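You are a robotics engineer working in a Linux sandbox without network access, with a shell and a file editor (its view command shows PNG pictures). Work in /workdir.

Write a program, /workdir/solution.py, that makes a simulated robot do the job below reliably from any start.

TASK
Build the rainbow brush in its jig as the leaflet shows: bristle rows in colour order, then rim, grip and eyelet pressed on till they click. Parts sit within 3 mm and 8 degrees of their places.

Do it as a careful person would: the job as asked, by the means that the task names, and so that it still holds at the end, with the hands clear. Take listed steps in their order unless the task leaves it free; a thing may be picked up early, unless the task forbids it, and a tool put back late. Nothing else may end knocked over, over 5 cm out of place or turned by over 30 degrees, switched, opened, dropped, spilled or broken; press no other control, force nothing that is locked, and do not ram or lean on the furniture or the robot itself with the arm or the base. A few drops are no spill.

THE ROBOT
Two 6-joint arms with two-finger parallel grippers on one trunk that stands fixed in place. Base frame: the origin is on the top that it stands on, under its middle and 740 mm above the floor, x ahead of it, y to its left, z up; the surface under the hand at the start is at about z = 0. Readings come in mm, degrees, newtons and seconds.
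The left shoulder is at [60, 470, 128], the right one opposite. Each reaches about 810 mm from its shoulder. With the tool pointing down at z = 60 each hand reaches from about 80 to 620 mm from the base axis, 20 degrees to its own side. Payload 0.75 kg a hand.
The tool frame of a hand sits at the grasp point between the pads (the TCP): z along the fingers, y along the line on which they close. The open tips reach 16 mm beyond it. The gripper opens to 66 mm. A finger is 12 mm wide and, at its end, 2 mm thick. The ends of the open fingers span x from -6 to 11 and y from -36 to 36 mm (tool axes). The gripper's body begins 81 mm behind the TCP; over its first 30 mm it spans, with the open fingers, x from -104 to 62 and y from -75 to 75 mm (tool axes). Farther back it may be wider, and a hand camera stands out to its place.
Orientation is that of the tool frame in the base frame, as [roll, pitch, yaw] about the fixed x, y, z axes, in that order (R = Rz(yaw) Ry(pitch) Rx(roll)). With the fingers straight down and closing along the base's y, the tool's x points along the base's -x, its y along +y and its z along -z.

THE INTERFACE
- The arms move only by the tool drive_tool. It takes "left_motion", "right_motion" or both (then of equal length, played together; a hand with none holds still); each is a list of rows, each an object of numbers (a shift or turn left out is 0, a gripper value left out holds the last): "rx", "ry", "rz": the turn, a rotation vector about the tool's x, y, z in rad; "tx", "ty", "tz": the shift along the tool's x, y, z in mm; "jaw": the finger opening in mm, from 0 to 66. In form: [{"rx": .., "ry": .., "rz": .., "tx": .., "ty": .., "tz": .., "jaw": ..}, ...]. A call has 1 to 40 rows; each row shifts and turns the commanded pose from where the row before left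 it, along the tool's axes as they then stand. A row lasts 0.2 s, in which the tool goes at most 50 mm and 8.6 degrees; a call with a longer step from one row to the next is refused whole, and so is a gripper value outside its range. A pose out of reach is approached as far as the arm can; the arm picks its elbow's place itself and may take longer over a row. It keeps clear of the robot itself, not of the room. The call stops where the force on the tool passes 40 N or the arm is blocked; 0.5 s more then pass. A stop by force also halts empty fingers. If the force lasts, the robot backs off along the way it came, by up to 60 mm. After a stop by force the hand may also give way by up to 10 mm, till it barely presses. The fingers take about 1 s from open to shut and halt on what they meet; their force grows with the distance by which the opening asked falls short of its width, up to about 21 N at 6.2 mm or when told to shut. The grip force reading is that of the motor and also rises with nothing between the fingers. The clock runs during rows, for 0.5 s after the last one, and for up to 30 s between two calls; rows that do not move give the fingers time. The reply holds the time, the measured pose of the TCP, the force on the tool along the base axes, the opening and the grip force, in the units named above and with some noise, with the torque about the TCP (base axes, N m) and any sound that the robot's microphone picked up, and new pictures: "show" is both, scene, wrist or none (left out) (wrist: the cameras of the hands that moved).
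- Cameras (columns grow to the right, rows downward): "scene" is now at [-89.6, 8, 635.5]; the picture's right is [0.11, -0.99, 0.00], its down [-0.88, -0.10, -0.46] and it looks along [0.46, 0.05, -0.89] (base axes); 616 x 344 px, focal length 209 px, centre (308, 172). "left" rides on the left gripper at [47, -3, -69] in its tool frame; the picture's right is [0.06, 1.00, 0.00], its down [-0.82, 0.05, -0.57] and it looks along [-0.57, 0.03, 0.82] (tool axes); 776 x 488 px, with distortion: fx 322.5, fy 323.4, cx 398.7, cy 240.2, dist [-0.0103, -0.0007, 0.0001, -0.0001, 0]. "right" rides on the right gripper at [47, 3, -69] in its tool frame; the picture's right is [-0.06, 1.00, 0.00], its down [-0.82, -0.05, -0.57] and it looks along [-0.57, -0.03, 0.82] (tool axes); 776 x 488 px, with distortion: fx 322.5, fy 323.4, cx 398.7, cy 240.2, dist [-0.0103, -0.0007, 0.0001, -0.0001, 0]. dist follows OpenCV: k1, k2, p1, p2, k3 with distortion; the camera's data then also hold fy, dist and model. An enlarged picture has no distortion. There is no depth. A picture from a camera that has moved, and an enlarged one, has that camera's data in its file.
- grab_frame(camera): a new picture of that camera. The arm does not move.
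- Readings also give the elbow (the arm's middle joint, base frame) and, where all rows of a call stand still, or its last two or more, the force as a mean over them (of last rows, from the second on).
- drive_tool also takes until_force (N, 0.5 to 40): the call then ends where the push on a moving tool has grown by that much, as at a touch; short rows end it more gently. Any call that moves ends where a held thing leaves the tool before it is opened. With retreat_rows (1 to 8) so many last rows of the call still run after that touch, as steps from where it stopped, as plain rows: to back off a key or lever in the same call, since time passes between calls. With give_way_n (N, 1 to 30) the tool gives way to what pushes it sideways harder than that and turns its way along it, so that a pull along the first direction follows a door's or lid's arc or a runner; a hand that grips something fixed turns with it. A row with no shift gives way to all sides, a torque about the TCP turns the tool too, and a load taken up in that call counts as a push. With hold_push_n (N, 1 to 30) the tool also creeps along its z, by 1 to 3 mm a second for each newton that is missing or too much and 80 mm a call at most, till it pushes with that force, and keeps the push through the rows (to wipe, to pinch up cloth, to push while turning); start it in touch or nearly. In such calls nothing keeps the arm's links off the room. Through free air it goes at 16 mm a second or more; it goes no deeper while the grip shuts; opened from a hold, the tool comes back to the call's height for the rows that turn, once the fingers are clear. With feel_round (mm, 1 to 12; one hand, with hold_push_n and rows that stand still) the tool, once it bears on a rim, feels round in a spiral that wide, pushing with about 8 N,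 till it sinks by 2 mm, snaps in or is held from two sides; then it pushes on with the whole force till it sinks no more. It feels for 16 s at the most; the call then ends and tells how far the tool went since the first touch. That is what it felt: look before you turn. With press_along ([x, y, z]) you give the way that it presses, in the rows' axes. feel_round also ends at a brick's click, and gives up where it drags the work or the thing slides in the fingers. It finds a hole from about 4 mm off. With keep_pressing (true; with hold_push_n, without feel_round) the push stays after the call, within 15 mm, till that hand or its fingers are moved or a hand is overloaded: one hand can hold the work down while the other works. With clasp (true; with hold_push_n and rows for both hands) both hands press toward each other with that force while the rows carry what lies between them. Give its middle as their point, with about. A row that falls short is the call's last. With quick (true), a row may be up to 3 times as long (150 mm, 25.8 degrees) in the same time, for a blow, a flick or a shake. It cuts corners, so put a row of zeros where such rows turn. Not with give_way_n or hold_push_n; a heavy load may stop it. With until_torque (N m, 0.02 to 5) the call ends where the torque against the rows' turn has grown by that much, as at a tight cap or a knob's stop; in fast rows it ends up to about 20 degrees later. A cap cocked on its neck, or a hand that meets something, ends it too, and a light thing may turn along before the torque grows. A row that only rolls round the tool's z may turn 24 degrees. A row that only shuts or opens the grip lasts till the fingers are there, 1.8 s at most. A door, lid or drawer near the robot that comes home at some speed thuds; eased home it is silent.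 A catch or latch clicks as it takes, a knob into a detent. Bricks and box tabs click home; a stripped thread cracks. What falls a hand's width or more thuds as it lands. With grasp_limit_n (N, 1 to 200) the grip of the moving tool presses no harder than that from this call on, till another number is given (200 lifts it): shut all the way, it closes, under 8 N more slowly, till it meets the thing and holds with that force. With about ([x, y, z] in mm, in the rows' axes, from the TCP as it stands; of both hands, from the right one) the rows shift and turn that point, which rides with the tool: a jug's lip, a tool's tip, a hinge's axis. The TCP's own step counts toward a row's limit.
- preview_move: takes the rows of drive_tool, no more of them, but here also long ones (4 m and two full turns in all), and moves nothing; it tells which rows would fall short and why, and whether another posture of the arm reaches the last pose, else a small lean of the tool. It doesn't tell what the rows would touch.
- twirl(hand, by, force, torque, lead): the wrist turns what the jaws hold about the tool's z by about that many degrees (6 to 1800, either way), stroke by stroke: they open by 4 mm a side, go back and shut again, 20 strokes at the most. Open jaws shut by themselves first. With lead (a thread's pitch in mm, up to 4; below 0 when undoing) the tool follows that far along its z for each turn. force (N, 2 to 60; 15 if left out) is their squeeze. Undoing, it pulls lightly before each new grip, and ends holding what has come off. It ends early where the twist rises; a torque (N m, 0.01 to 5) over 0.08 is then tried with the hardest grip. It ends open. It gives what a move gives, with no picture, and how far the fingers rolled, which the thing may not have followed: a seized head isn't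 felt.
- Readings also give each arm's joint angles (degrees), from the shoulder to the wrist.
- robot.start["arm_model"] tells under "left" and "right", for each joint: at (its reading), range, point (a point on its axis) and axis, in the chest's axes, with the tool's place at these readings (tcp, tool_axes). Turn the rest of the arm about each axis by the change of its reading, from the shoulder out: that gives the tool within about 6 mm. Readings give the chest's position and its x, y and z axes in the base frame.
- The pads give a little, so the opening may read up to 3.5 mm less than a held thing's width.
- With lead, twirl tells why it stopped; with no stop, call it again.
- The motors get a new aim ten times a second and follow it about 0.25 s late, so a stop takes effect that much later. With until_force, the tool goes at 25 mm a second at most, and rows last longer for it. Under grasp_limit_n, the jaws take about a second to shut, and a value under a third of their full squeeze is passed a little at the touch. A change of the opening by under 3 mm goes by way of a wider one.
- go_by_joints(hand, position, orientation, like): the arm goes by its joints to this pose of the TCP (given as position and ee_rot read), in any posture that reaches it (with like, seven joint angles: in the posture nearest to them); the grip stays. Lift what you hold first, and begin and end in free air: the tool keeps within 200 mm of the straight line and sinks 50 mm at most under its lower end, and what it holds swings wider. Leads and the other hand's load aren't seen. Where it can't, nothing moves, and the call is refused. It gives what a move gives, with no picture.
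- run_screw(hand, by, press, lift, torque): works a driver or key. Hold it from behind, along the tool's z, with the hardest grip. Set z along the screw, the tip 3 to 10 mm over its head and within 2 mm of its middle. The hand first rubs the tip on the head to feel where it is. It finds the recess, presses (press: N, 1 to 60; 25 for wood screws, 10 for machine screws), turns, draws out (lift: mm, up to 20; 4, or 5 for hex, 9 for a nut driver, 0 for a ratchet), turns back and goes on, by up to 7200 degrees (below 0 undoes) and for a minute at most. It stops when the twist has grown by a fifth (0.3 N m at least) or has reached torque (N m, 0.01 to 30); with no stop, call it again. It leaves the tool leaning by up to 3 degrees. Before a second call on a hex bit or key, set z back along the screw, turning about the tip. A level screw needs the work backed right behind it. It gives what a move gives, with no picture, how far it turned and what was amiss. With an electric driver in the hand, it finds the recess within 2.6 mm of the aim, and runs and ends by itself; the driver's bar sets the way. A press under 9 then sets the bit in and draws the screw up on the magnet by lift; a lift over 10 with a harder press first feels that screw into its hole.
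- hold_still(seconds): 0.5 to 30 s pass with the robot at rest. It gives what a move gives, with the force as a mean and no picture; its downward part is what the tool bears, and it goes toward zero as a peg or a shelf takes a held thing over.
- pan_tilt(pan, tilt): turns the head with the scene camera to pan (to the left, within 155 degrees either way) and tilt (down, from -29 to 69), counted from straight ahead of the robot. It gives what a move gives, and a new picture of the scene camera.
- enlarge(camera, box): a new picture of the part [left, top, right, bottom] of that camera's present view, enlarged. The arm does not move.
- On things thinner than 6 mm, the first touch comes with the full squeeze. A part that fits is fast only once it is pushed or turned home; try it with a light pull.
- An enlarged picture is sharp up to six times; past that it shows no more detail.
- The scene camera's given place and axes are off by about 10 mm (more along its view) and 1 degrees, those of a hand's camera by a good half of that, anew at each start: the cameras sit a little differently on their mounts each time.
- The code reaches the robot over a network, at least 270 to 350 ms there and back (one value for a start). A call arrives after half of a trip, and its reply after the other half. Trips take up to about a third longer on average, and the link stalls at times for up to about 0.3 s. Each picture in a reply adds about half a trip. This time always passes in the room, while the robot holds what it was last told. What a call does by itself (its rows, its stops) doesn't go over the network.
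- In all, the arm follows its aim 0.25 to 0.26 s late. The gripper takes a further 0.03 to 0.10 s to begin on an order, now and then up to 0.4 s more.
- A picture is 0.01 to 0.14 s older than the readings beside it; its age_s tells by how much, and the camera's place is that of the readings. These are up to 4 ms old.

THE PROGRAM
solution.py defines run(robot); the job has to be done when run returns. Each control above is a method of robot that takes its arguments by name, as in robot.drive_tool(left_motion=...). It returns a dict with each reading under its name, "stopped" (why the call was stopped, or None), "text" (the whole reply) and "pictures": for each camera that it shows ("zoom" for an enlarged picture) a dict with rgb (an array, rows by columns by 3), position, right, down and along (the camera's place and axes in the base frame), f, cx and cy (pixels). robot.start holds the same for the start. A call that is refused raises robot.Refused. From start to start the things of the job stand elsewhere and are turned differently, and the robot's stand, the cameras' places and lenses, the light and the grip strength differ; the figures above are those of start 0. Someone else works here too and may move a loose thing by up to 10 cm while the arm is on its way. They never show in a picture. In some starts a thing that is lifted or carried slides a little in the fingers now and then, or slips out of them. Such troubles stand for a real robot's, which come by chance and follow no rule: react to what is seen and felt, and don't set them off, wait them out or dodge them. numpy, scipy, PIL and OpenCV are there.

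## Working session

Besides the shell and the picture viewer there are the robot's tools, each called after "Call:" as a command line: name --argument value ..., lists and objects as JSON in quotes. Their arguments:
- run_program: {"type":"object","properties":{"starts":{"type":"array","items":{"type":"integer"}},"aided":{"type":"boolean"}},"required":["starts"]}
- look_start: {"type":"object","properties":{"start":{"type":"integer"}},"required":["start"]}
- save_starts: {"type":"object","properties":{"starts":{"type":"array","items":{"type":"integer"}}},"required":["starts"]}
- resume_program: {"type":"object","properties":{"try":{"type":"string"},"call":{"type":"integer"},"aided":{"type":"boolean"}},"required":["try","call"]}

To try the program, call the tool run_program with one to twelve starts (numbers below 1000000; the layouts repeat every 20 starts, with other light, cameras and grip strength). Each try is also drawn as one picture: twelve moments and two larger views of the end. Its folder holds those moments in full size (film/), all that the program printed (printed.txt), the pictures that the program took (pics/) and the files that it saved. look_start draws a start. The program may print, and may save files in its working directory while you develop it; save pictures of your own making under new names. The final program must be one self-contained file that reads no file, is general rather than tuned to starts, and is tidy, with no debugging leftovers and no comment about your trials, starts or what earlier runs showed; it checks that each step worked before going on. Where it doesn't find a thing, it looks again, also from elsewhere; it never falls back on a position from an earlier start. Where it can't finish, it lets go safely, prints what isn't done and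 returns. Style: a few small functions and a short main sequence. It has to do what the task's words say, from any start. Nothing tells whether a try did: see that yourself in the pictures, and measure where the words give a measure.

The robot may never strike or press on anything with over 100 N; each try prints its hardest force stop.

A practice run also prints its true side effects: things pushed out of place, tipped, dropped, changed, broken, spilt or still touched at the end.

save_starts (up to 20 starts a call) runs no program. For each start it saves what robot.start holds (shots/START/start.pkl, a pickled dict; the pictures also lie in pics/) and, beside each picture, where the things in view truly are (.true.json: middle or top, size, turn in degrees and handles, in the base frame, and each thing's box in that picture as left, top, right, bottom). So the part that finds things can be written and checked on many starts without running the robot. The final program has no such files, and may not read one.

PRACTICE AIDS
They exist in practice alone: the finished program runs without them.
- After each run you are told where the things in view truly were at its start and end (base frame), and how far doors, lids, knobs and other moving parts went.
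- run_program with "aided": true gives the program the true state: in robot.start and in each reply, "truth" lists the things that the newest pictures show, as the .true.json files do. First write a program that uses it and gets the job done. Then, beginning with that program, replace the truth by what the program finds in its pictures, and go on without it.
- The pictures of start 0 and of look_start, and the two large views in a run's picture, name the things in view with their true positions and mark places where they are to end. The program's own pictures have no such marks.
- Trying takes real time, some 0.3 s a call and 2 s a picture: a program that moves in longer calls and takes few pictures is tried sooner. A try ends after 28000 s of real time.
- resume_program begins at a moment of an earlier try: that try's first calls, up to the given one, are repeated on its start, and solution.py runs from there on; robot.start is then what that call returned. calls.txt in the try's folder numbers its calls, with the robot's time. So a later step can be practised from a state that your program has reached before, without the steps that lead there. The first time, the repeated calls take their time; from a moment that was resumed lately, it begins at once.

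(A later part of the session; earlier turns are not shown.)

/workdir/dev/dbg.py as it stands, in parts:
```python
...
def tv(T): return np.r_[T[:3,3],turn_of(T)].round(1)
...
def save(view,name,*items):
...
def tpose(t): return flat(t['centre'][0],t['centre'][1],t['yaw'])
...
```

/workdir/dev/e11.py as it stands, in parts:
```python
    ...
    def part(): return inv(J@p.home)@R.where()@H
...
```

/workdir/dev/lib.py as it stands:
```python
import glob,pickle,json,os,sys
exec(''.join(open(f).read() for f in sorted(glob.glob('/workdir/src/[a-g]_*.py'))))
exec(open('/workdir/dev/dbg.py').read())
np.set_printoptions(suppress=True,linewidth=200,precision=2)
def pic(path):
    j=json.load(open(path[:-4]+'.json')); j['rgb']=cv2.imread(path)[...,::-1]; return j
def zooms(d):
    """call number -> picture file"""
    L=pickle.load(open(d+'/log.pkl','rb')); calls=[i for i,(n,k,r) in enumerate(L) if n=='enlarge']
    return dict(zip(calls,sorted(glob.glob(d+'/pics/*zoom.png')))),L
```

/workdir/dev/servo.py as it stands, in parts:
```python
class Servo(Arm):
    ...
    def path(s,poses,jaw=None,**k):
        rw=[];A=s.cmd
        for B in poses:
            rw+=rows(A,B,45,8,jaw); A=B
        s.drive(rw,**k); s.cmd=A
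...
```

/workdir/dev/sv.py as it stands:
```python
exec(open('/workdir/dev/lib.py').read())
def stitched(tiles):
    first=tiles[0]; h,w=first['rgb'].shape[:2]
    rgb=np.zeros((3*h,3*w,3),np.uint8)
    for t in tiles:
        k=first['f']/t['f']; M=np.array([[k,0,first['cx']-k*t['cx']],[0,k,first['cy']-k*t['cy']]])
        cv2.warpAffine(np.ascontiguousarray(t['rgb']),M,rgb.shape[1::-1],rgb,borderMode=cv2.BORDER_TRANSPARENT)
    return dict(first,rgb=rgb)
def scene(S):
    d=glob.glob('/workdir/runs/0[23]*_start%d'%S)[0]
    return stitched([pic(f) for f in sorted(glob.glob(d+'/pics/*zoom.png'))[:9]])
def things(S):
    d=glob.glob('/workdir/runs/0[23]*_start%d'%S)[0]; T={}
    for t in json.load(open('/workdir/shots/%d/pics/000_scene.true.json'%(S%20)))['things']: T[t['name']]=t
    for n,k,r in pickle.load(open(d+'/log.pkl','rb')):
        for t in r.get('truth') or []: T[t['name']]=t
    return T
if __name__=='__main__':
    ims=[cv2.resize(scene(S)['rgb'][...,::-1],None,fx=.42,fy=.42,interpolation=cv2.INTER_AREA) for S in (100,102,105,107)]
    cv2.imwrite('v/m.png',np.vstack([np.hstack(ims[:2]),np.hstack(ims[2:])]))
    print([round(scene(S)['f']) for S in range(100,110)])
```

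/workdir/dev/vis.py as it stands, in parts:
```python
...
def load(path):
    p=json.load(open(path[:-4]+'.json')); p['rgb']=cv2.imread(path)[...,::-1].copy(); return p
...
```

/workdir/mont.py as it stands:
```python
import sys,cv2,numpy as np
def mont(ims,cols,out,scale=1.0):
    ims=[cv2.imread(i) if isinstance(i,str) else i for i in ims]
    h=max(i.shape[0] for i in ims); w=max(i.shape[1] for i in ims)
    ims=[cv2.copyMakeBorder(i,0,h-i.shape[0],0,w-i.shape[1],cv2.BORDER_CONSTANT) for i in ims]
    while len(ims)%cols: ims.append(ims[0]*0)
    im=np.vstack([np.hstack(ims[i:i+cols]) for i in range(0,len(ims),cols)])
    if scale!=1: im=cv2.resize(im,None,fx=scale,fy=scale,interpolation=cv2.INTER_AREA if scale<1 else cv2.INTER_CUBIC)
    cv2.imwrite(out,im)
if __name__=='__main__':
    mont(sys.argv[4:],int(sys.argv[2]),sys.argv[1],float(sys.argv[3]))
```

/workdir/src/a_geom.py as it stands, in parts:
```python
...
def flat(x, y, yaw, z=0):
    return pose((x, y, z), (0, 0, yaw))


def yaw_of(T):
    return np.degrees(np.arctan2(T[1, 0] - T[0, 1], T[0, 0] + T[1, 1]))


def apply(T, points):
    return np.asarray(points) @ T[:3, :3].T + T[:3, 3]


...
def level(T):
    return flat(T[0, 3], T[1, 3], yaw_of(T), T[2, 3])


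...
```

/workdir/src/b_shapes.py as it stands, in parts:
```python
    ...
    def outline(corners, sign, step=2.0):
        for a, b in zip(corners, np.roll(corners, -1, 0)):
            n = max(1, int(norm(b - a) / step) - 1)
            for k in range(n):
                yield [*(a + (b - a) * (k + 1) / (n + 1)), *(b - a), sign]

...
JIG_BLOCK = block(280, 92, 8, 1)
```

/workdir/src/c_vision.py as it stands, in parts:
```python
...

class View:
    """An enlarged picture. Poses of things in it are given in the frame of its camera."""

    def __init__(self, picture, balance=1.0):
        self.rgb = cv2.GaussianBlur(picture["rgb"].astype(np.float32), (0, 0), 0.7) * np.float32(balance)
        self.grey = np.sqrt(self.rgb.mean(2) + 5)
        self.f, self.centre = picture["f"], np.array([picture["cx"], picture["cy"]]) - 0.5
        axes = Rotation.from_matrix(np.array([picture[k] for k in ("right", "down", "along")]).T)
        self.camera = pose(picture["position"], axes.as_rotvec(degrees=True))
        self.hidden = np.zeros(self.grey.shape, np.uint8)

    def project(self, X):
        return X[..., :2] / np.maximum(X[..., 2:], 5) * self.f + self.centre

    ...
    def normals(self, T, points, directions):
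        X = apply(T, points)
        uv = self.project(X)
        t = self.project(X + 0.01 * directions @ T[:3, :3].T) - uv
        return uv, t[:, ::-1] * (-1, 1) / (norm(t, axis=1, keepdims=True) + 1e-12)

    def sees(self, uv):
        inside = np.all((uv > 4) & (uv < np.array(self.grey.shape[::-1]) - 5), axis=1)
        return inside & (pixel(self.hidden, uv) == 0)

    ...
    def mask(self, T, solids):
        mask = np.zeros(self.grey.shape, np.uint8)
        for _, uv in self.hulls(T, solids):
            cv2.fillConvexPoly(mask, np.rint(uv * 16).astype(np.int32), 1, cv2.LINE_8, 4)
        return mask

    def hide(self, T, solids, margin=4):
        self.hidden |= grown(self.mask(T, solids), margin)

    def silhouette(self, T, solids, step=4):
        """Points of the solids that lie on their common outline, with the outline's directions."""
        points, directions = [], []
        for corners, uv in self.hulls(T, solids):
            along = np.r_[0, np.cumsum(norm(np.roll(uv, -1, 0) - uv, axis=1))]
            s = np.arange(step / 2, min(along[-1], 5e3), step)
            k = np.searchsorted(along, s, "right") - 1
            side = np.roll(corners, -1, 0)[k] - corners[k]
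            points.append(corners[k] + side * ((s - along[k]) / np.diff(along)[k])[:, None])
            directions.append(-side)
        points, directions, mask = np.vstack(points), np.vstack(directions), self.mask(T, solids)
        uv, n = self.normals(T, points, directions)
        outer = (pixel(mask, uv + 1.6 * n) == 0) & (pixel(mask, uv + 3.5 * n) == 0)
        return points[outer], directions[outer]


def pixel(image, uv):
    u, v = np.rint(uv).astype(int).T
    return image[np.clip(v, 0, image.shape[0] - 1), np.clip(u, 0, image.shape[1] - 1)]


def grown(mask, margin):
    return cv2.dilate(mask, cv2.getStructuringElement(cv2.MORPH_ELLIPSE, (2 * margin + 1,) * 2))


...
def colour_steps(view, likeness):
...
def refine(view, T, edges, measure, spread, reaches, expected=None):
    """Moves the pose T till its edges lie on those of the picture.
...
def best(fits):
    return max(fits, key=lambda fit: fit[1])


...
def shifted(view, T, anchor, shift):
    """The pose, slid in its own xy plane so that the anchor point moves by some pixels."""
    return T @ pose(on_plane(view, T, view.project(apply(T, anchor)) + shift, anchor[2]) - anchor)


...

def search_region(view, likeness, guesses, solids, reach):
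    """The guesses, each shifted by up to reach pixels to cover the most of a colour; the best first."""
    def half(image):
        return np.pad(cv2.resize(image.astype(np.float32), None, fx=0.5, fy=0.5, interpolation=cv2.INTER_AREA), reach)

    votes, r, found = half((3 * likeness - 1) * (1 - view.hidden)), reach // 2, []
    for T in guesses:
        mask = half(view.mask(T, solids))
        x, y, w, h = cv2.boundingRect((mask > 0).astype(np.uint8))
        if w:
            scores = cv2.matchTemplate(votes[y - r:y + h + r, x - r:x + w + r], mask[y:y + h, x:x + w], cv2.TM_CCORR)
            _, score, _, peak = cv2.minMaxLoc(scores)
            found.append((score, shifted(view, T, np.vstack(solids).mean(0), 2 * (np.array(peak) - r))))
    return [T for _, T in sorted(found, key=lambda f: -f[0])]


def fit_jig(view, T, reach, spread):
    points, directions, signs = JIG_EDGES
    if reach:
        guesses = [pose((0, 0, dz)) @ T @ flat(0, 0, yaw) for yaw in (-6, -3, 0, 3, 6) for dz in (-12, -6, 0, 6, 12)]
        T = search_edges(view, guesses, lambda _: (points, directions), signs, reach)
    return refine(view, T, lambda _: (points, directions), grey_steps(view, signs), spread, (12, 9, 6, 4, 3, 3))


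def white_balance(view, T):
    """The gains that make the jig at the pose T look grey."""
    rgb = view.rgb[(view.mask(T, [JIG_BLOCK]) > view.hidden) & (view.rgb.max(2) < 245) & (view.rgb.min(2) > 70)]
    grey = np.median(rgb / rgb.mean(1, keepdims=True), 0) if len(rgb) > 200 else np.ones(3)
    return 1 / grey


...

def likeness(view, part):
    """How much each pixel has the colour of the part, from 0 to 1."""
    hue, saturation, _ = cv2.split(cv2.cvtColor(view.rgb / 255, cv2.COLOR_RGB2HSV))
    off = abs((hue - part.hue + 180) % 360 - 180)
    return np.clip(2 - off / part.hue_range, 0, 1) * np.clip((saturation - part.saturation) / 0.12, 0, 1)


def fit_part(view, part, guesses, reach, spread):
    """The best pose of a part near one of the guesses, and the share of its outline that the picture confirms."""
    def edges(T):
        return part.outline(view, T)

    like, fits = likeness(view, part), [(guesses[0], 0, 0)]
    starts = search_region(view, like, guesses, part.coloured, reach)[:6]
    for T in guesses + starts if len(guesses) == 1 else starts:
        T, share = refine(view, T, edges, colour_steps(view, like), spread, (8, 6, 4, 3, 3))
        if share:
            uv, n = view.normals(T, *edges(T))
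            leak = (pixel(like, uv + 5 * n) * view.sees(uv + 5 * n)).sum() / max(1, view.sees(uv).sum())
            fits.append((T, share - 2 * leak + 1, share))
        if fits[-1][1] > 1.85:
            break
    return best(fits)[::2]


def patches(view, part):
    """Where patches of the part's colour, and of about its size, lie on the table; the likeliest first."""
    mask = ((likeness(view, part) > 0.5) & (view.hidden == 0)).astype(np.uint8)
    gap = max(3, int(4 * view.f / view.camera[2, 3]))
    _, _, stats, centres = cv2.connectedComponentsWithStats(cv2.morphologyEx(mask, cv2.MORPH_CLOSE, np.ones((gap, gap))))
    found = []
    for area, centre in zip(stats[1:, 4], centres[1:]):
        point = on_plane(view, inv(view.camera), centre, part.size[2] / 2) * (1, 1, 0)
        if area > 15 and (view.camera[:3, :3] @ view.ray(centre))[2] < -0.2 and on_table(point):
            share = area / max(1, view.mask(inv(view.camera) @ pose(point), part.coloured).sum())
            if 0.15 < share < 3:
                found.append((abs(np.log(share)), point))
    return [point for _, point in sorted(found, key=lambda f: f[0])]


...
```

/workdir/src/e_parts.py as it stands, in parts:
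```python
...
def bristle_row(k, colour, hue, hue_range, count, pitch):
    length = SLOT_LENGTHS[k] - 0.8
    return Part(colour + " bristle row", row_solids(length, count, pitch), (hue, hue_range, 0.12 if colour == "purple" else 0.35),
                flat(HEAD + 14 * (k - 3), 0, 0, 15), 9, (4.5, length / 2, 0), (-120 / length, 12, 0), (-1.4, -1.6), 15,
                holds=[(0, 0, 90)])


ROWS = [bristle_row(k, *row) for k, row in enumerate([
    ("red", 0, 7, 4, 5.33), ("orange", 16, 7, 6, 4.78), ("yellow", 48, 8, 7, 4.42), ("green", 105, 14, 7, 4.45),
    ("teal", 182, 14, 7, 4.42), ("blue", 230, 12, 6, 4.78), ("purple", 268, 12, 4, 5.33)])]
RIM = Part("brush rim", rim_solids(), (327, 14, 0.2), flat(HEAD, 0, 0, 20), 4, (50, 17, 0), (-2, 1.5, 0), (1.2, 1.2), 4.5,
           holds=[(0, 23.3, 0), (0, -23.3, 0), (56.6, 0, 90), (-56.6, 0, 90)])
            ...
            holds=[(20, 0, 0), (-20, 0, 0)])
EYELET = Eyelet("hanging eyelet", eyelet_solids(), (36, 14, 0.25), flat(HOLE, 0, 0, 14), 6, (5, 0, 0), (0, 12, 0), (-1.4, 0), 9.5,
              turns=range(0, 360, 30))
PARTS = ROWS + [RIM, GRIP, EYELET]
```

```bash
cd /workdir && python3 - <<'E'
exec(open('dev/lib.py').read())
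for S in (103,111,113):
    L=pickle.load(open('runs/034_start%d/log.pkl'%S,'rb'))
    last=[r for n,k,r in L if n=='drive_tool'][-1]
    side='left' if S==103 else 'right'
    print(S,last[side+'_position'],last[side+'_ee_rot'],last[side+'_joint angles'])
    for n,k,r in L[-5:]:
        if n=='preview_move': print('  ',len(k[side+'_motion']),r['text'][:420])
E
```

```text
103 [119.5, 180.1, 45.7] [-178.6, 6.6, -31.4] [76.0, 3.1, 0.0, 123.9, 4.3, 58.8, -137.9]
   2 every row is in reach
   28 every row is in reach
   2 left hand would fall short: row 1, 2 (row 1: joint 6 at its end (1 is at the shoulder); short by 375.0 mm and 88.0 degrees; another posture of the arm reaches the last pose)
111 [-41.8, -364.3, 46.5] [-177.7, -15.5, -74.0] [128.7, -17.0, 0.0, 147.2, 4.2, 65.2, 20.1]
   2 right hand would fall short: row 1, 2 (row 1: the arm would meet the robot's body; short by 167.0 mm and 63.0 degrees; another posture of the arm reaches the last pose)
   2 right hand would fall short: row 1, 2 (row 1: the arm would meet the robot's body; short by 186.0 mm and 148.0 degrees; another posture of the arm reaches the last pose)
   2 right hand would fall short: row 1, 2 (row 1: the arm would meet the robot's body; short by 168.0 mm and 96.0 degrees; another posture of the arm reaches the last pose)
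   2 right hand would fall short: row 1, 2 (row 1: the arm would meet the robot's body; short by 162.0 mm and 128.0 degrees; another posture of the arm reaches the last pose)
   2 right hand would fall short: row 1, 2 (row 1: the arm would meet the robot's body; short by 425.0 mm and 135.0 degrees; another posture of the arm reaches the last pose)
113 [22.1, -328.3, 56.1] [-175.0, 8.3, -98.9] [117.2, -35.9, 0.0, 156.6, -10.8, 56.1, 42.2]
   2 every row is in reach
   13 every row is in reach
   2 right hand would fall short: row 1, 2 (row 1: the arm would meet the robot's body; short by 419.0 mm and 113.0 degrees; another posture of the arm reaches the last pose)
```

```bash
cd /workdir && cat >> dev/lib.py <<'E'
PN={p.name:p for p in PARTS}
def kept(f):
    d=pickle.load(open(f,'rb')); v=View.__new__(View); v.__dict__.update(d); v.rgb=v.rgb.astype(np.float32); v.grey=np.sqrt(v.rgb.mean(2)+5); v.part=PN[v.part]; return v
E
cat > dev/an8.py <<'E'
exec(open('/workdir/dev/lib.py').read())
import mont
ims=[]
names=[p.name.split()[0 if p in ROWS else 1] for p in PARTS]
for S in (103,106,108,109,111,113):
    for n in names:
        f='runs/034_start%d/far_%s.pkl'%(S,n)
        if not os.path.exists(f): ims.append(np.zeros((130,130,3),np.uint8)); continue
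        v=kept(f); u,w=v.project(apply(inv(v.camera)@v.W,(0,0,10))).astype(int); r=130 if n=='rim' else 65
        im=cv2.copyMakeBorder(v.rgb[...,::-1].astype(np.uint8),r,r,r,r,cv2.BORDER_CONSTANT)[w:w+2*r,u:u+2*r]
        ims.append(cv2.resize(im,(150,150)))
mont.mont(ims,10,'v/m.png')
E
python3 dev/an8.py
```

```text
(no output)
```

View /workdir/v/m.png

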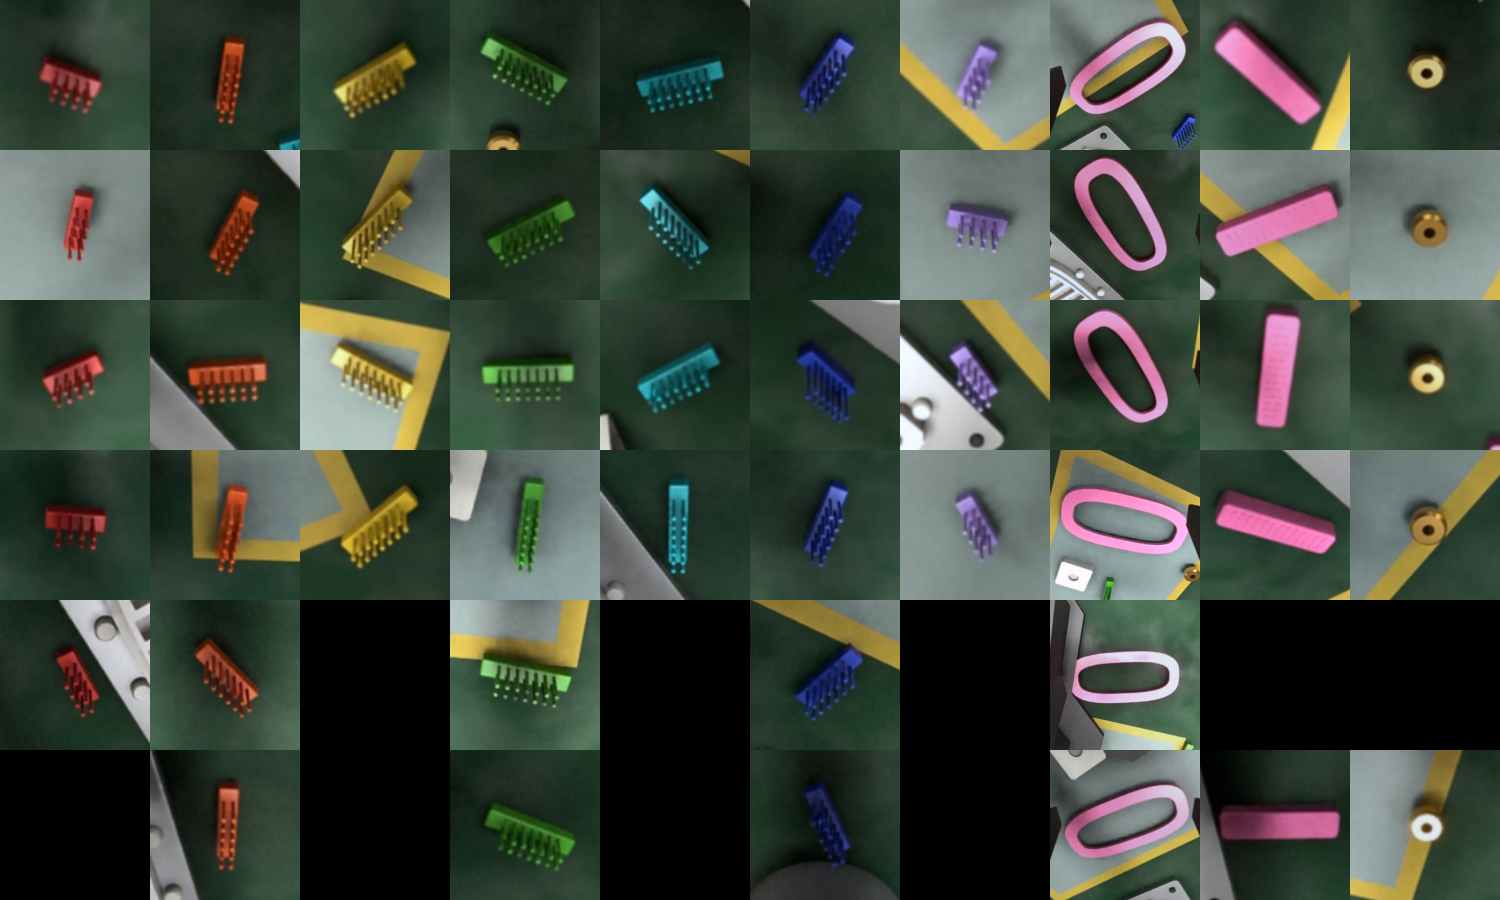

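```bash
cd /workdir && sed -i "s#runs/0\[23\]\*_start%d'%S)\[0\]#runs/0[23]*_start%d'%S)[0]#" dev/sv.py && cat > dev/an9.py <<'E'
exec(open('/workdir/dev/sv.py').read().split("if __name__")[0])
from collections import defaultdict
R=defaultdict(list)
def stat(v,T,p,tag):
    m=cv2.erode(v.mask(T,p.coloured[:1] if p in ROWS else p.coloured),np.ones((3,3)))>v.hidden
    hsv=cv2.cvtColor(v.rgb/255,cv2.COLOR_RGB2HSV)[m]; h=(hsv[:,0]-p.hue+180)%360-180+p.hue
    R[p.name,tag].append(np.r_[np.percentile(h,(15,50,85)),np.percentile(hsv[:,1],(15,50))])
for f in sorted(glob.glob('runs/034*/far_*.pkl')+glob.glob('runs/034*/near_*.pkl')):
    v=kept(f); p=v.part; T,sh=fit_part(v,p,[inv(v.camera)@v.W],30,(5,5,5,.5,.5,5))
    if sh>.5: stat(v,T,p,'wrist')
    if sh<.7: print(f,round(sh,2),end='; ')
for S in (*range(100,110),111,113):
    v=View(scene(S)); Th=things(S); J=tpose(Th['brush body'])
    T0,sh=fit_jig(v,inv(v.camera)@J,30,(20,20,20,1,1,3)); g=white_balance(v,T0); v=View(scene(S),g); v.camera=J@inv(T0)
    for p in PARTS:
        if S in(109,113) and p in(RIM,EYELET): continue
        stat(v,inv(v.camera)@tpose(Th[p.name]),p,'scene')
print()
for p in PARTS:
    for tag in('wrist','scene'):
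        a=np.array(R[p.name,tag]); print(p.name,tag,'hue lo %.0f med %.0f..%.0f hi %.0f'%(a[:,0].min(),a[:,1].min(),a[:,1].max(),a[:,2].max()),'sat15 min %.2f med %.2f..%.2f'%(a[:,3].min(),a[:,4].min(),a[:,4].max()))
E
time python3 dev/an9.py
```

```text
runs/034_start103/far_purple.pkl 0.59; runs/034_start108/far_yellow.pkl 0.48; runs/034_start108/near_yellow.pkl 0.67; runs/034_start109/far_purple.pkl 0.67; runs/034_start109/near_rim.pkl 0.0; runs/034_start113/near_eyelet.pkl 0; 
red bristle row wrist hue lo 0 med 2..3 hi 5 sat15 min 0.51 med 0.62..0.83
red bristle row scene hue lo -1 med 1..3 hi 16 sat15 min 0.30 med 0.42..0.76
orange bristle row wrist hue lo 11 med 13..17 hi 19 sat15 min 0.62 med 0.71..0.93
orange bristle row scene hue lo 13 med 15..18 hi 29 sat15 min 0.20 med 0.35..0.86
yellow bristle row wrist hue lo 42 med 45..46 hi 48 sat15 min 0.54 med 0.68..0.86
yellow bristle row scene hue lo 44 med 46..54 hi 73 sat15 min 0.29 med 0.45..0.82
green bristle row wrist hue lo 87 med 101..110 hi 113 sat15 min 0.33 med 0.48..0.80
green bristle row scene hue lo 102 med 103..108 hi 112 sat15 min 0.37 med 0.41..0.74
teal bristle row wrist hue lo 178 med 184..186 hi 187 sat15 min 0.51 med 0.66..0.83
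teal bristle row scene hue lo 176 med 183..186 hi 187 sat15 min 0.44 med 0.50..0.81
blue bristle row wrist hue lo 226 med 229..234 hi 235 sat15 min 0.34 med 0.41..0.80
blue bristle row scene hue lo 205 med 227..231 hi 235 sat15 min 0.30 med 0.36..0.75
purple bristle row wrist hue lo 255 med 258..260 hi 261 sat15 min 0.33 med 0.37..0.40
purple bristle row scene hue lo 252 med 258..263 hi 268 sat15 min 0.13 med 0.23..0.39
brush rim wrist hue lo 228 med 285..334 hi 336 sat15 min 0.06 med 0.12..0.48
brush rim scene hue lo 209 med 228..309 hi 337 sat15 min 0.07 med 0.07..0.26
handle grip wrist hue lo 320 med 329..336 hi 337 sat15 min 0.36 med 0.44..0.55
handle grip scene hue lo 258 med 261..332 hi 338 sat15 min 0.17 med 0.18..0.50
hanging eyelet wrist hue lo 35 med 37..81 hi 198 sat15 min 0.03 med 0.05..0.67
hanging eyelet scene hue lo 32 med 35..60 hi 208 sat15 min 0.02 med 0.04..0.61
real	0m16.390s
user	0m15.711s
sys	0m1.429s
```

```bash
cd /workdir && python3 - <<'E'
s=open('src/c_vision.py').read()
s=s.replace('''        self.rgb = cv2.GaussianBlur(picture["rgb"].astype(np.float32), (0, 0), 0.7) * np.float32(balance)
''','''        rgb = cv2.GaussianBlur(picture["rgb"].astype(np.float32), (0, 0), 0.7)
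        self.rgb = rgb * (1 + np.float32(balance - 1) * np.clip((250 - rgb.max(2, keepdims=True)) / 60, 0, 1))
''').replace('''        self.hidden = np.zeros(self.grey.shape, np.uint8)
''','''        self.hidden = np.zeros(self.grey.shape, np.uint8)
        self.unusual = None     # in a view of the table: how much each pixel stands out from it
''').replace('''    def silhouette(self''','''    def from_plane(self, T):
        """The homography that leads from the xy plane of a pose into the picture."""
        return np.c_[np.diag([self.f, self.f, 1])[:, :2], [*self.centre, 1]] @ T[:3, [0, 1, 3]]

    def mark_unusual(self, table):
        """Table, mats and tape go on unchanged along one of the table's axes; the things on them do not."""
        H, image, changes = self.from_plane(inv(self.camera) @ table), np.log(self.rgb + 20), []
        for axis in np.eye(3)[:2]:
            slides = [H @ (np.eye(3) + np.outer(axis * d, (0, 0, 1))) @ inv(H) for d in (-75, -60, -45, -30, 30, 45, 60, 75)]
            steps = [abs(cv2.warpPerspective(image, S, image.shape[1::-1]) - image).sum(2) for S in slides]
            changes.append(np.partition(steps, 2, 0)[2])
        self.unusual = np.clip((np.min(changes, 0) - 0.25) / 0.15, 0, 1)

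    def silhouette(self''')
old=s[s.index("def likeness("):s.index("def fit_part(")]
s=s.replace(old,'''def likeness(view, part):
    """How much each pixel has the colour of the part, from 0 to 1."""
    hue, saturation, value = cv2.split(cv2.cvtColor(view.rgb / 255, cv2.COLOR_RGB2HSV))
    off = abs((hue - part.hue + 180) % 360 - 180)
    like = np.clip(2 - off / part.hue_range, 0, 1) * np.clip((saturation - part.saturation) / 0.12, 0, 1)
    if view.unusual is None:
        return like
    glare = np.clip((value - 0.75) / 0.1, 0, 1) * np.clip((0.4 - saturation) / 0.1, 0, 1)
    return np.maximum(like * view.unusual if abs(part.hue - TAPE_HUE) < 20 else like, 0.6 * glare * view.unusual)


''')
s=s.replace('''
class View:''','''
TAPE_HUE = 44


class View:''')
open('src/c_vision.py','w').write(s)
s=open('src/e_parts.py').read()
s=s.replace('''("red", 0, 7, 4, 5.33), ("orange", 16, 7, 6, 4.78), ("yellow", 48, 8, 7, 4.42), ("green", 105, 14, 7, 4.45),
    ("teal", 182, 14, 7, 4.42), ("blue", 230, 12, 6, 4.78), ("purple", 268, 12, 4, 5.33)''','''("red", 1, 6, 4, 5.33), ("orange", 16, 6, 6, 4.78), ("yellow", 48, 8, 7, 4.42), ("green", 103, 12, 7, 4.45),
    ("teal", 185, 12, 7, 4.42), ("blue", 229, 11, 6, 4.78), ("purple", 261, 11, 4, 5.33)''').replace('0.12 if colour == "purple" else 0.35','0.12 if colour == "purple" else 0.25')
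s=s.replace("(327, 14, 0.2)","(327, 15, 0.08)").replace("(36, 14, 0.25)","(39, 12, 0.2)")
open('src/e_parts.py','w').write(s)
s=open('dev/lib.py').read()
s=s.replace("v.part=PN[v.part]; return v","v.part=PN[v.part]; v.unusual=None; return v")
open('dev/lib.py','w').write(s)
E
cat > dev/an10.py <<'E'
exec(open('/workdir/dev/sv.py').read().split("if __name__")[0])
import mont
ims=[]
for S,n in ((106,'far_yellow'),(108,'far_yellow'),(109,'far_eyelet'),(113,'far_eyelet'),(111,'far_rim'),(108,'near_yellow')):
    v=kept('runs/034_start%d/%s.pkl'%(S,n)); v.mark_unusual(level(v.jig)); l=likeness(v,v.part)
    ims.append(np.dstack([v.unusual*110,l*255,l*255]).astype(np.uint8)//(1+v.hidden[...,None]*3))
mont.mont(ims,3,'v/m.png',.6)
E
time python3 dev/an10.py
```

```text
real	0m1.996s
user	0m2.166s
sys	0m0.212s
```

View /workdir/v/m.png

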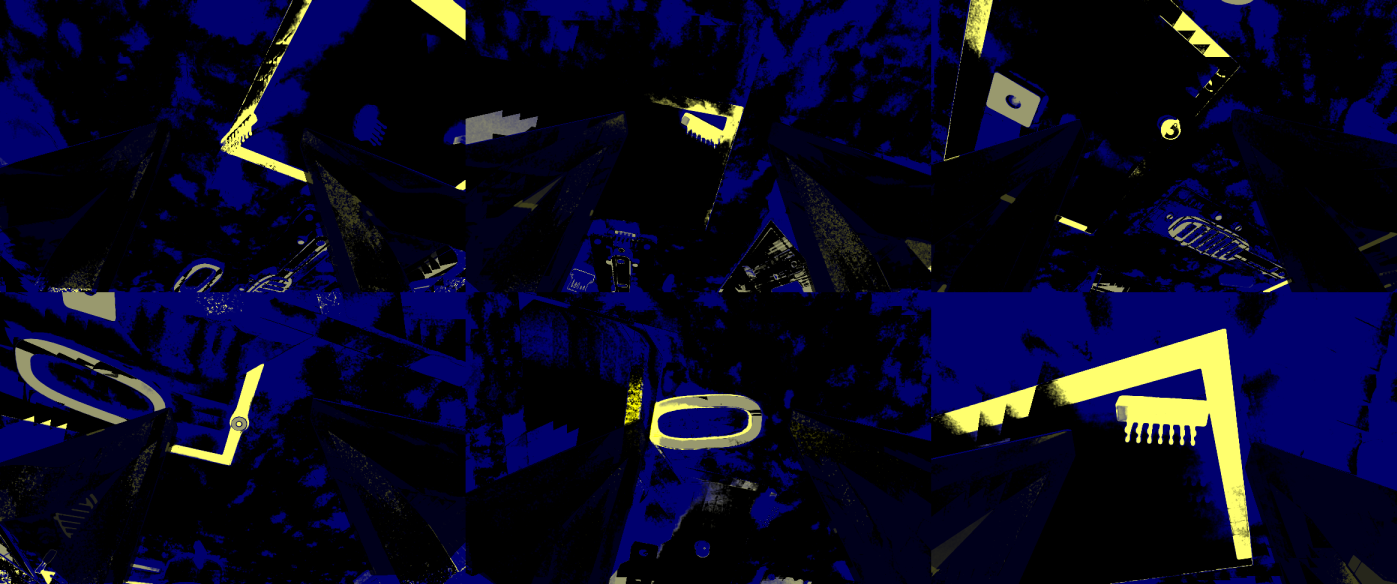

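```bash
cd /workdir && python3 - <<'E'
s=open('src/c_vision.py').read()
s=s.replace('''        self.unusual = None     # in a view of the table: how much each pixel stands out from it
''','''        self.glare = 0
''')
old=s[s.index("    def mark_unusual("):s.index("    def silhouette(")]
s=s.replace(old,'''    def mark_glare(self):
        """Small pale spots on the table: the lamps shining in the top of a part, whatever its colour."""
        value, size = self.rgb.max(2), int(22 * self.f / self.camera[2, 3])
        ground = cv2.morphologyEx(value, cv2.MORPH_OPEN, np.ones((size, size)))
        self.glare = np.clip((value - 1.1 * ground - 10) / 20, 0, 1) * np.clip((self.rgb.min(2) - 140) / 30, 0, 1)

    def unusual(self, table):
        """Table, mats and tape go on unchanged along one of the table's axes; the things on them do not."""
        H, image, changes = self.from_plane(inv(self.camera) @ table), np.log(self.rgb + 20), []
        for axis in np.eye(3)[:2]:
            slides = [H @ (np.eye(3) + np.outer(axis * d, (0, 0, 1))) @ inv(H) for d in (-75, -60, -45, -30, 30, 45, 60, 75)]
            steps = [abs(cv2.warpPerspective(image, S, image.shape[1::-1]) - image).sum(2) for S in slides]
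            changes.append(np.partition(steps, 2, 0)[2])
        return np.min(changes, 0) > 0.3

''')
old=s[s.index("def likeness("):s.index("def fit_part(")]
s=s.replace(old,'''def likeness(view, part):
    """How much each pixel has the colour of the part, from 0 to 1."""
    hue, saturation, _ = cv2.split(cv2.cvtColor(view.rgb / 255, cv2.COLOR_RGB2HSV))
    off = abs((hue - part.hue + 180) % 360 - 180)
    like = np.clip(2 - off / part.hue_range, 0, 1) * np.clip((saturation - part.saturation) / 0.12, 0, 1)
    return np.maximum(like, view.glare) if part.size[2] < 20 else like


''').replace("TAPE_HUE = 44\n\n\n","")
open('src/c_vision.py','w').write(s)
s=open('dev/lib.py').read()
s=s.replace("v.unusual=None","v.glare=0")
open('dev/lib.py','w').write(s)
E
cat > dev/an11.py <<'E'
exec(open('/workdir/dev/lib.py').read())
import mont,time
bad=[];out={}
for f in sorted(glob.glob('runs/034*/far_*.pkl'))+sorted(glob.glob('runs/034*/near_*.pkl')):
    v=kept(f); p=v.part; v.mark_glare(); v.hide(inv(v.camera)@v.jig,[JIG_BLOCK],0); t=time.time()
    C=inv(v.camera); W=v.W@flat(4,-3,3)
    if 'far' in f: T,sh=fit_part(v,p,[C@W@flat(0,0,y) for y in range(0,180,10)],40,(9,9,3,.5,.5,9))
    else: T,sh=fit_part(v,p,[C@W@flat(0,0,y) for y in range(-12,13,4)],60,(5,5,5,.5,.5,5))
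    e=tv(inv(v.W)@v.camera@T); yaw=(yaw_of(inv(v.W)@v.camera@T)+90)%180-90
    out.setdefault((f[14:17],f.split('/')[2][:3]),[]).append('%s %.2f'%(p.name[:3],sh))
    if sh<.72 or norm(e[:3])>9 or (abs(yaw)>4 and p is not EYELET):
        print(f,round(sh,2),e[:3],round(yaw,1),round(time.time()-t,1))
        save(v,'x',(T,p)); im=cv2.imread('o-01_x.jpg'); u,w=v.project(apply(C@v.W,(0,0,10))).astype(int); r=100 if 'far' in f and p is not RIM else 170
        bad.append(cv2.resize(cv2.copyMakeBorder(im,r,r,r,r,cv2.BORDER_CONSTANT)[w:w+2*r,u:u+2*r],(300,300)))
for k in out: print(k,' '.join(out[k]))
mont.mont(bad,5,'v/m.png')
E
time python3 dev/an11.py; rm -f o-01*
```

```text
runs/034_start103/far_grip.pkl 0.71 [-0.7 -3.3  1.2] -0.5 0.1
runs/034_start103/far_purple.pkl 0.65 [-0.9  2.4  0.1] -0.9 0.1
runs/034_start108/far_orange.pkl 0.76 [1.6 0.7 0.7] 6.3 0.2
runs/034_start108/far_purple.pkl 0.62 [2.1 1.7 0.2] 0.6 0.1
runs/034_start108/far_yellow.pkl 0.51 [ 0.1 -6.9  0. ] 11.9 0.2
runs/034_start109/far_purple.pkl 0.72 [-0.5  0.4  0.2] -0.9 0.1
runs/034_start111/far_green.pkl 0.67 [-2.2 -0.5  0.2] -7.4 0.2
runs/034_start108/near_yellow.pkl 0.69 [-1.2 -6.4  0.5] 0.6 0.2
runs/034_start109/near_rim.pkl 0.04 [ 17.1 -19.1  -0.4] 1.7 0.4
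runs/034_start113/near_eyelet.pkl 0 [ 4. -3.  0.] -9.0 0.1
('103', 'far') blu 0.98 han 0.80 gre 0.91 han 0.71 ora 1.00 pur 0.65 red 0.94 bru 0.75 tea 0.92 yel 0.90
('106', 'far') blu 0.96 han 0.95 gre 0.80 han 0.97 ora 0.81 pur 0.94 red 0.96 bru 0.89 tea 0.91 yel 0.88
('108', 'far') blu 0.98 han 0.86 gre 0.88 han 0.97 ora 0.76 pur 0.62 red 0.87 bru 0.95 tea 0.97 yel 0.51
('109', 'far') blu 0.86 han 0.89 gre 0.93 han 0.98 ora 0.95 pur 0.72 red 0.97 bru 0.95 tea 1.00 yel 0.95
('111', 'far') blu 0.96 gre 0.67 ora 0.93 red 0.76 bru 0.89
('113', 'far') blu 0.90 han 0.78 gre 0.98 han 0.98 ora 0.98 bru 0.87
('103', 'nea') blu 0.94 han 0.80 gre 0.94 han 0.80 ora 0.98 pur 0.94 red 0.98 bru 0.95 tea 0.97 yel 0.94
('106', 'nea') blu 0.98 han 0.85 gre 0.95 han 0.93 ora 0.97 pur 0.99 red 0.99 bru 0.98 tea 0.97 yel 0.94
('108', 'nea') blu 0.76 han 0.89 gre 0.88 han 0.85 ora 0.95 pur 0.97 red 0.99 bru 0.98 tea 0.99 yel 0.69
('109', 'nea') blu 0.99 han 0.81 gre 0.96 han 0.99 ora 0.94 pur 0.96 red 1.00 bru 0.04 tea 0.96 yel 0.96
('111', 'nea') blu 0.95 gre 0.98 ora 0.99 red 1.00 bru 0.88
('113', 'nea') blu 0.96 han 0.00 gre 0.93 han 1.00 ora 0.96 bru 0.98
real	0m15.913s
user	0m15.617s
sys	0m0.468s
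```

View /workdir/v/m.png

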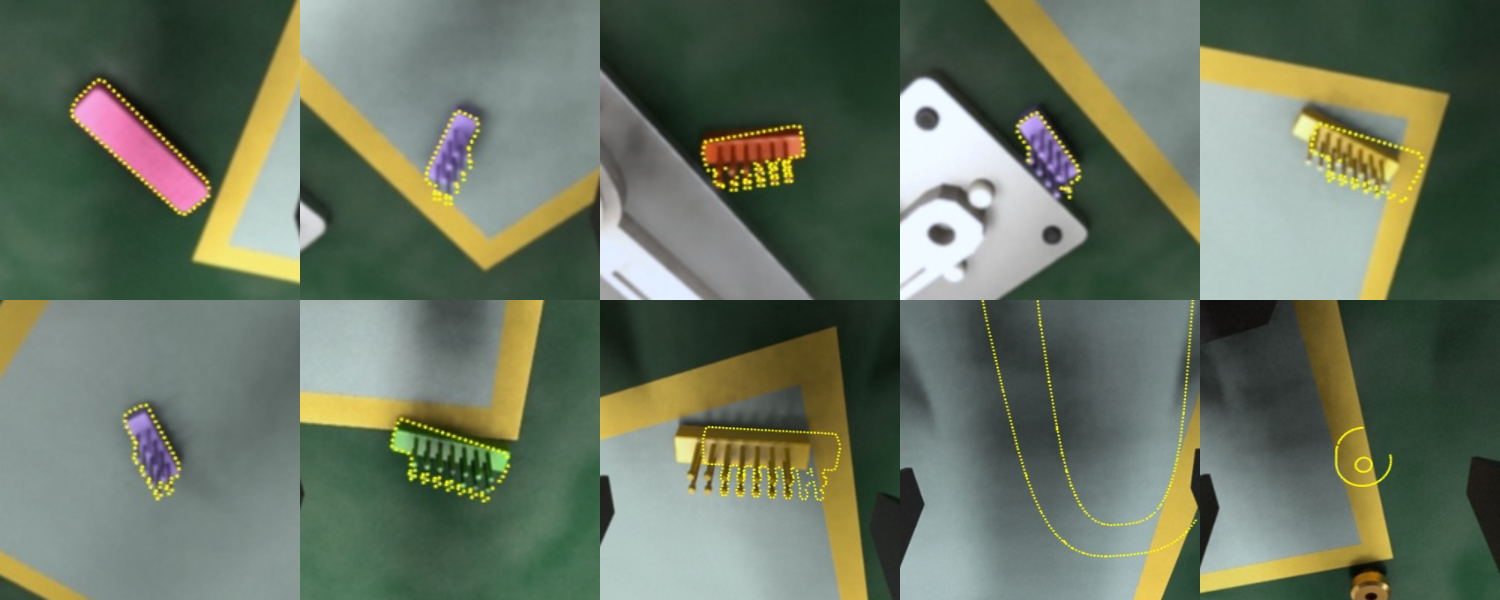

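```bash
cd /workdir && python3 - <<'E'
s=open('src/c_vision.py').read()
old=s[s.index("def search_region("):s.index("def fit_jig(")]
s=s.replace(old,'''def search_region(view, likeness, guesses, solids, reach):
    """The guesses, each shifted by up to reach pixels to match a patch of colour; the best first."""
    def half(image):
        return np.pad(cv2.resize(image.astype(np.float32), None, fx=0.5, fy=0.5, interpolation=cv2.INTER_AREA), reach + 4)

    votes, r, found = half((3 * likeness - 1) * (1 - view.hidden)), reach // 2, []
    for T in guesses:
        mask = half(view.mask(T, solids))
        around = grown(mask, 2)
        x, y, w, h = cv2.boundingRect((around > 0).astype(np.uint8))
        if w:
            template = (1.4 * mask - 0.4 * around)[y:y + h, x:x + w]
            scores = cv2.matchTemplate(votes[y - r:y + h + r, x - r:x + w + r], template, cv2.TM_CCORR)
            _, score, _, peak = cv2.minMaxLoc(scores)
            found.append((score, shifted(view, T, np.vstack(solids).mean(0), 2 * (np.array(peak) - r))))
    return [T for _, T in sorted(found, key=lambda f: -f[0])]


''')
old=s[s.index("def fit_part("):s.index("def patches(")]
s=s.replace(old,'''def fit_part(view, part, guesses, reach, spread):
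    """The best pose of a part near one of the guesses, and the share of its outline that the picture confirms."""
    def edges(T):
        return part.outline(view, T)

    def try_from(starts):
        for T in starts:
            if best(fits)[1] < 0.85:
                T, share = refine(view, T, edges, colour_steps(view, like), spread, (8, 6, 4, 3, 3))
                if share:
                    uv, n = view.normals(T, *edges(T))
                    spill = (pixel(like, uv + 5 * n) * view.sees(uv + 5 * n)).sum() / view.sees(uv).sum().clip(1)
                    fits.append((T, share - spill, share))

    like, fits = likeness(view, part), [(guesses[0], -1, 0)]
    try_from(guesses if len(guesses) == 1 else [])
    try_from(search_region(view, like, guesses, part.coloured, reach)[:5])
    if best(fits)[2] > 0.3:
        try_from([best(fits)[0] @ flat(0, y, yaw) for y, yaw in ((0, -6), (0, 6), (-4.5, 0), (4.5, 0), (-9, 0), (9, 0))])
    return best(fits)[::2]


''')
open('src/c_vision.py','w').write(s)
E
sed -i 's/; v.hide(inv(v.camera)@v.jig,\[JIG_BLOCK\],0)//' dev/an11.py; time python3 dev/an11.py; rm -f o-01*
```

```text
runs/034_start103/far_purple.pkl 0.65 [-0.9  2.4  0.1] -0.9 0.2
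runs/034_start108/far_yellow.pkl 0.51 [-2.2  1.3 -0.8] 9.7 0.3
runs/034_start109/far_purple.pkl 0.72 [-0.5  0.4  0.2] -0.9 0.2
runs/034_start111/far_green.pkl 0.67 [-2.2 -0.5  0.2] -7.4 0.3
runs/034_start109/near_rim.pkl 0.01 [ 17.8 -17.5  -0.7] 11.0 0.3
runs/034_start113/near_eyelet.pkl 0.05 [-2.2 14.8  0. ] -1.0 0.1
('103', 'far') blu 0.98 han 0.84 gre 0.91 han 0.82 ora 1.00 pur 0.65 red 0.94 bru 0.77 tea 0.92 yel 0.92
('106', 'far') blu 0.96 han 0.97 gre 0.80 han 0.97 ora 0.83 pur 0.94 red 0.96 bru 0.89 tea 0.91 yel 0.88
('108', 'far') blu 0.98 han 0.88 gre 0.89 han 0.97 ora 0.93 pur 0.77 red 0.87 bru 0.95 tea 0.97 yel 0.51
('109', 'far') blu 0.87 han 0.89 gre 0.93 han 0.98 ora 0.93 pur 0.72 red 0.97 bru 0.95 tea 1.00 yel 0.97
('111', 'far') blu 0.96 gre 0.67 ora 0.93 red 0.76 bru 0.89
('113', 'far') blu 0.90 han 0.81 gre 0.98 han 0.98 ora 0.98 bru 0.87
('103', 'nea') blu 0.94 han 0.80 gre 0.94 han 0.80 ora 0.98 pur 0.94 red 0.98 bru 0.96 tea 0.97 yel 0.94
('106', 'nea') blu 0.98 han 0.88 gre 0.96 han 0.93 ora 0.97 pur 0.99 red 0.99 bru 0.98 tea 0.97 yel 0.94
('108', 'nea') blu 0.90 han 0.89 gre 0.90 han 0.85 ora 0.96 pur 0.97 red 0.99 bru 0.98 tea 0.99 yel 0.96
('109', 'nea') blu 0.99 han 0.81 gre 0.96 han 0.99 ora 0.94 pur 0.96 red 1.00 bru 0.01 tea 0.96 yel 0.96
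('111', 'nea') blu 0.95 gre 0.98 ora 0.99 red 0.98 bru 0.88
('113', 'nea') blu 0.96 han 0.05 gre 0.93 han 0.90 ora 0.95 bru 0.98
real	0m20.309s
user	0m19.894s
sys	0m0.485s
```

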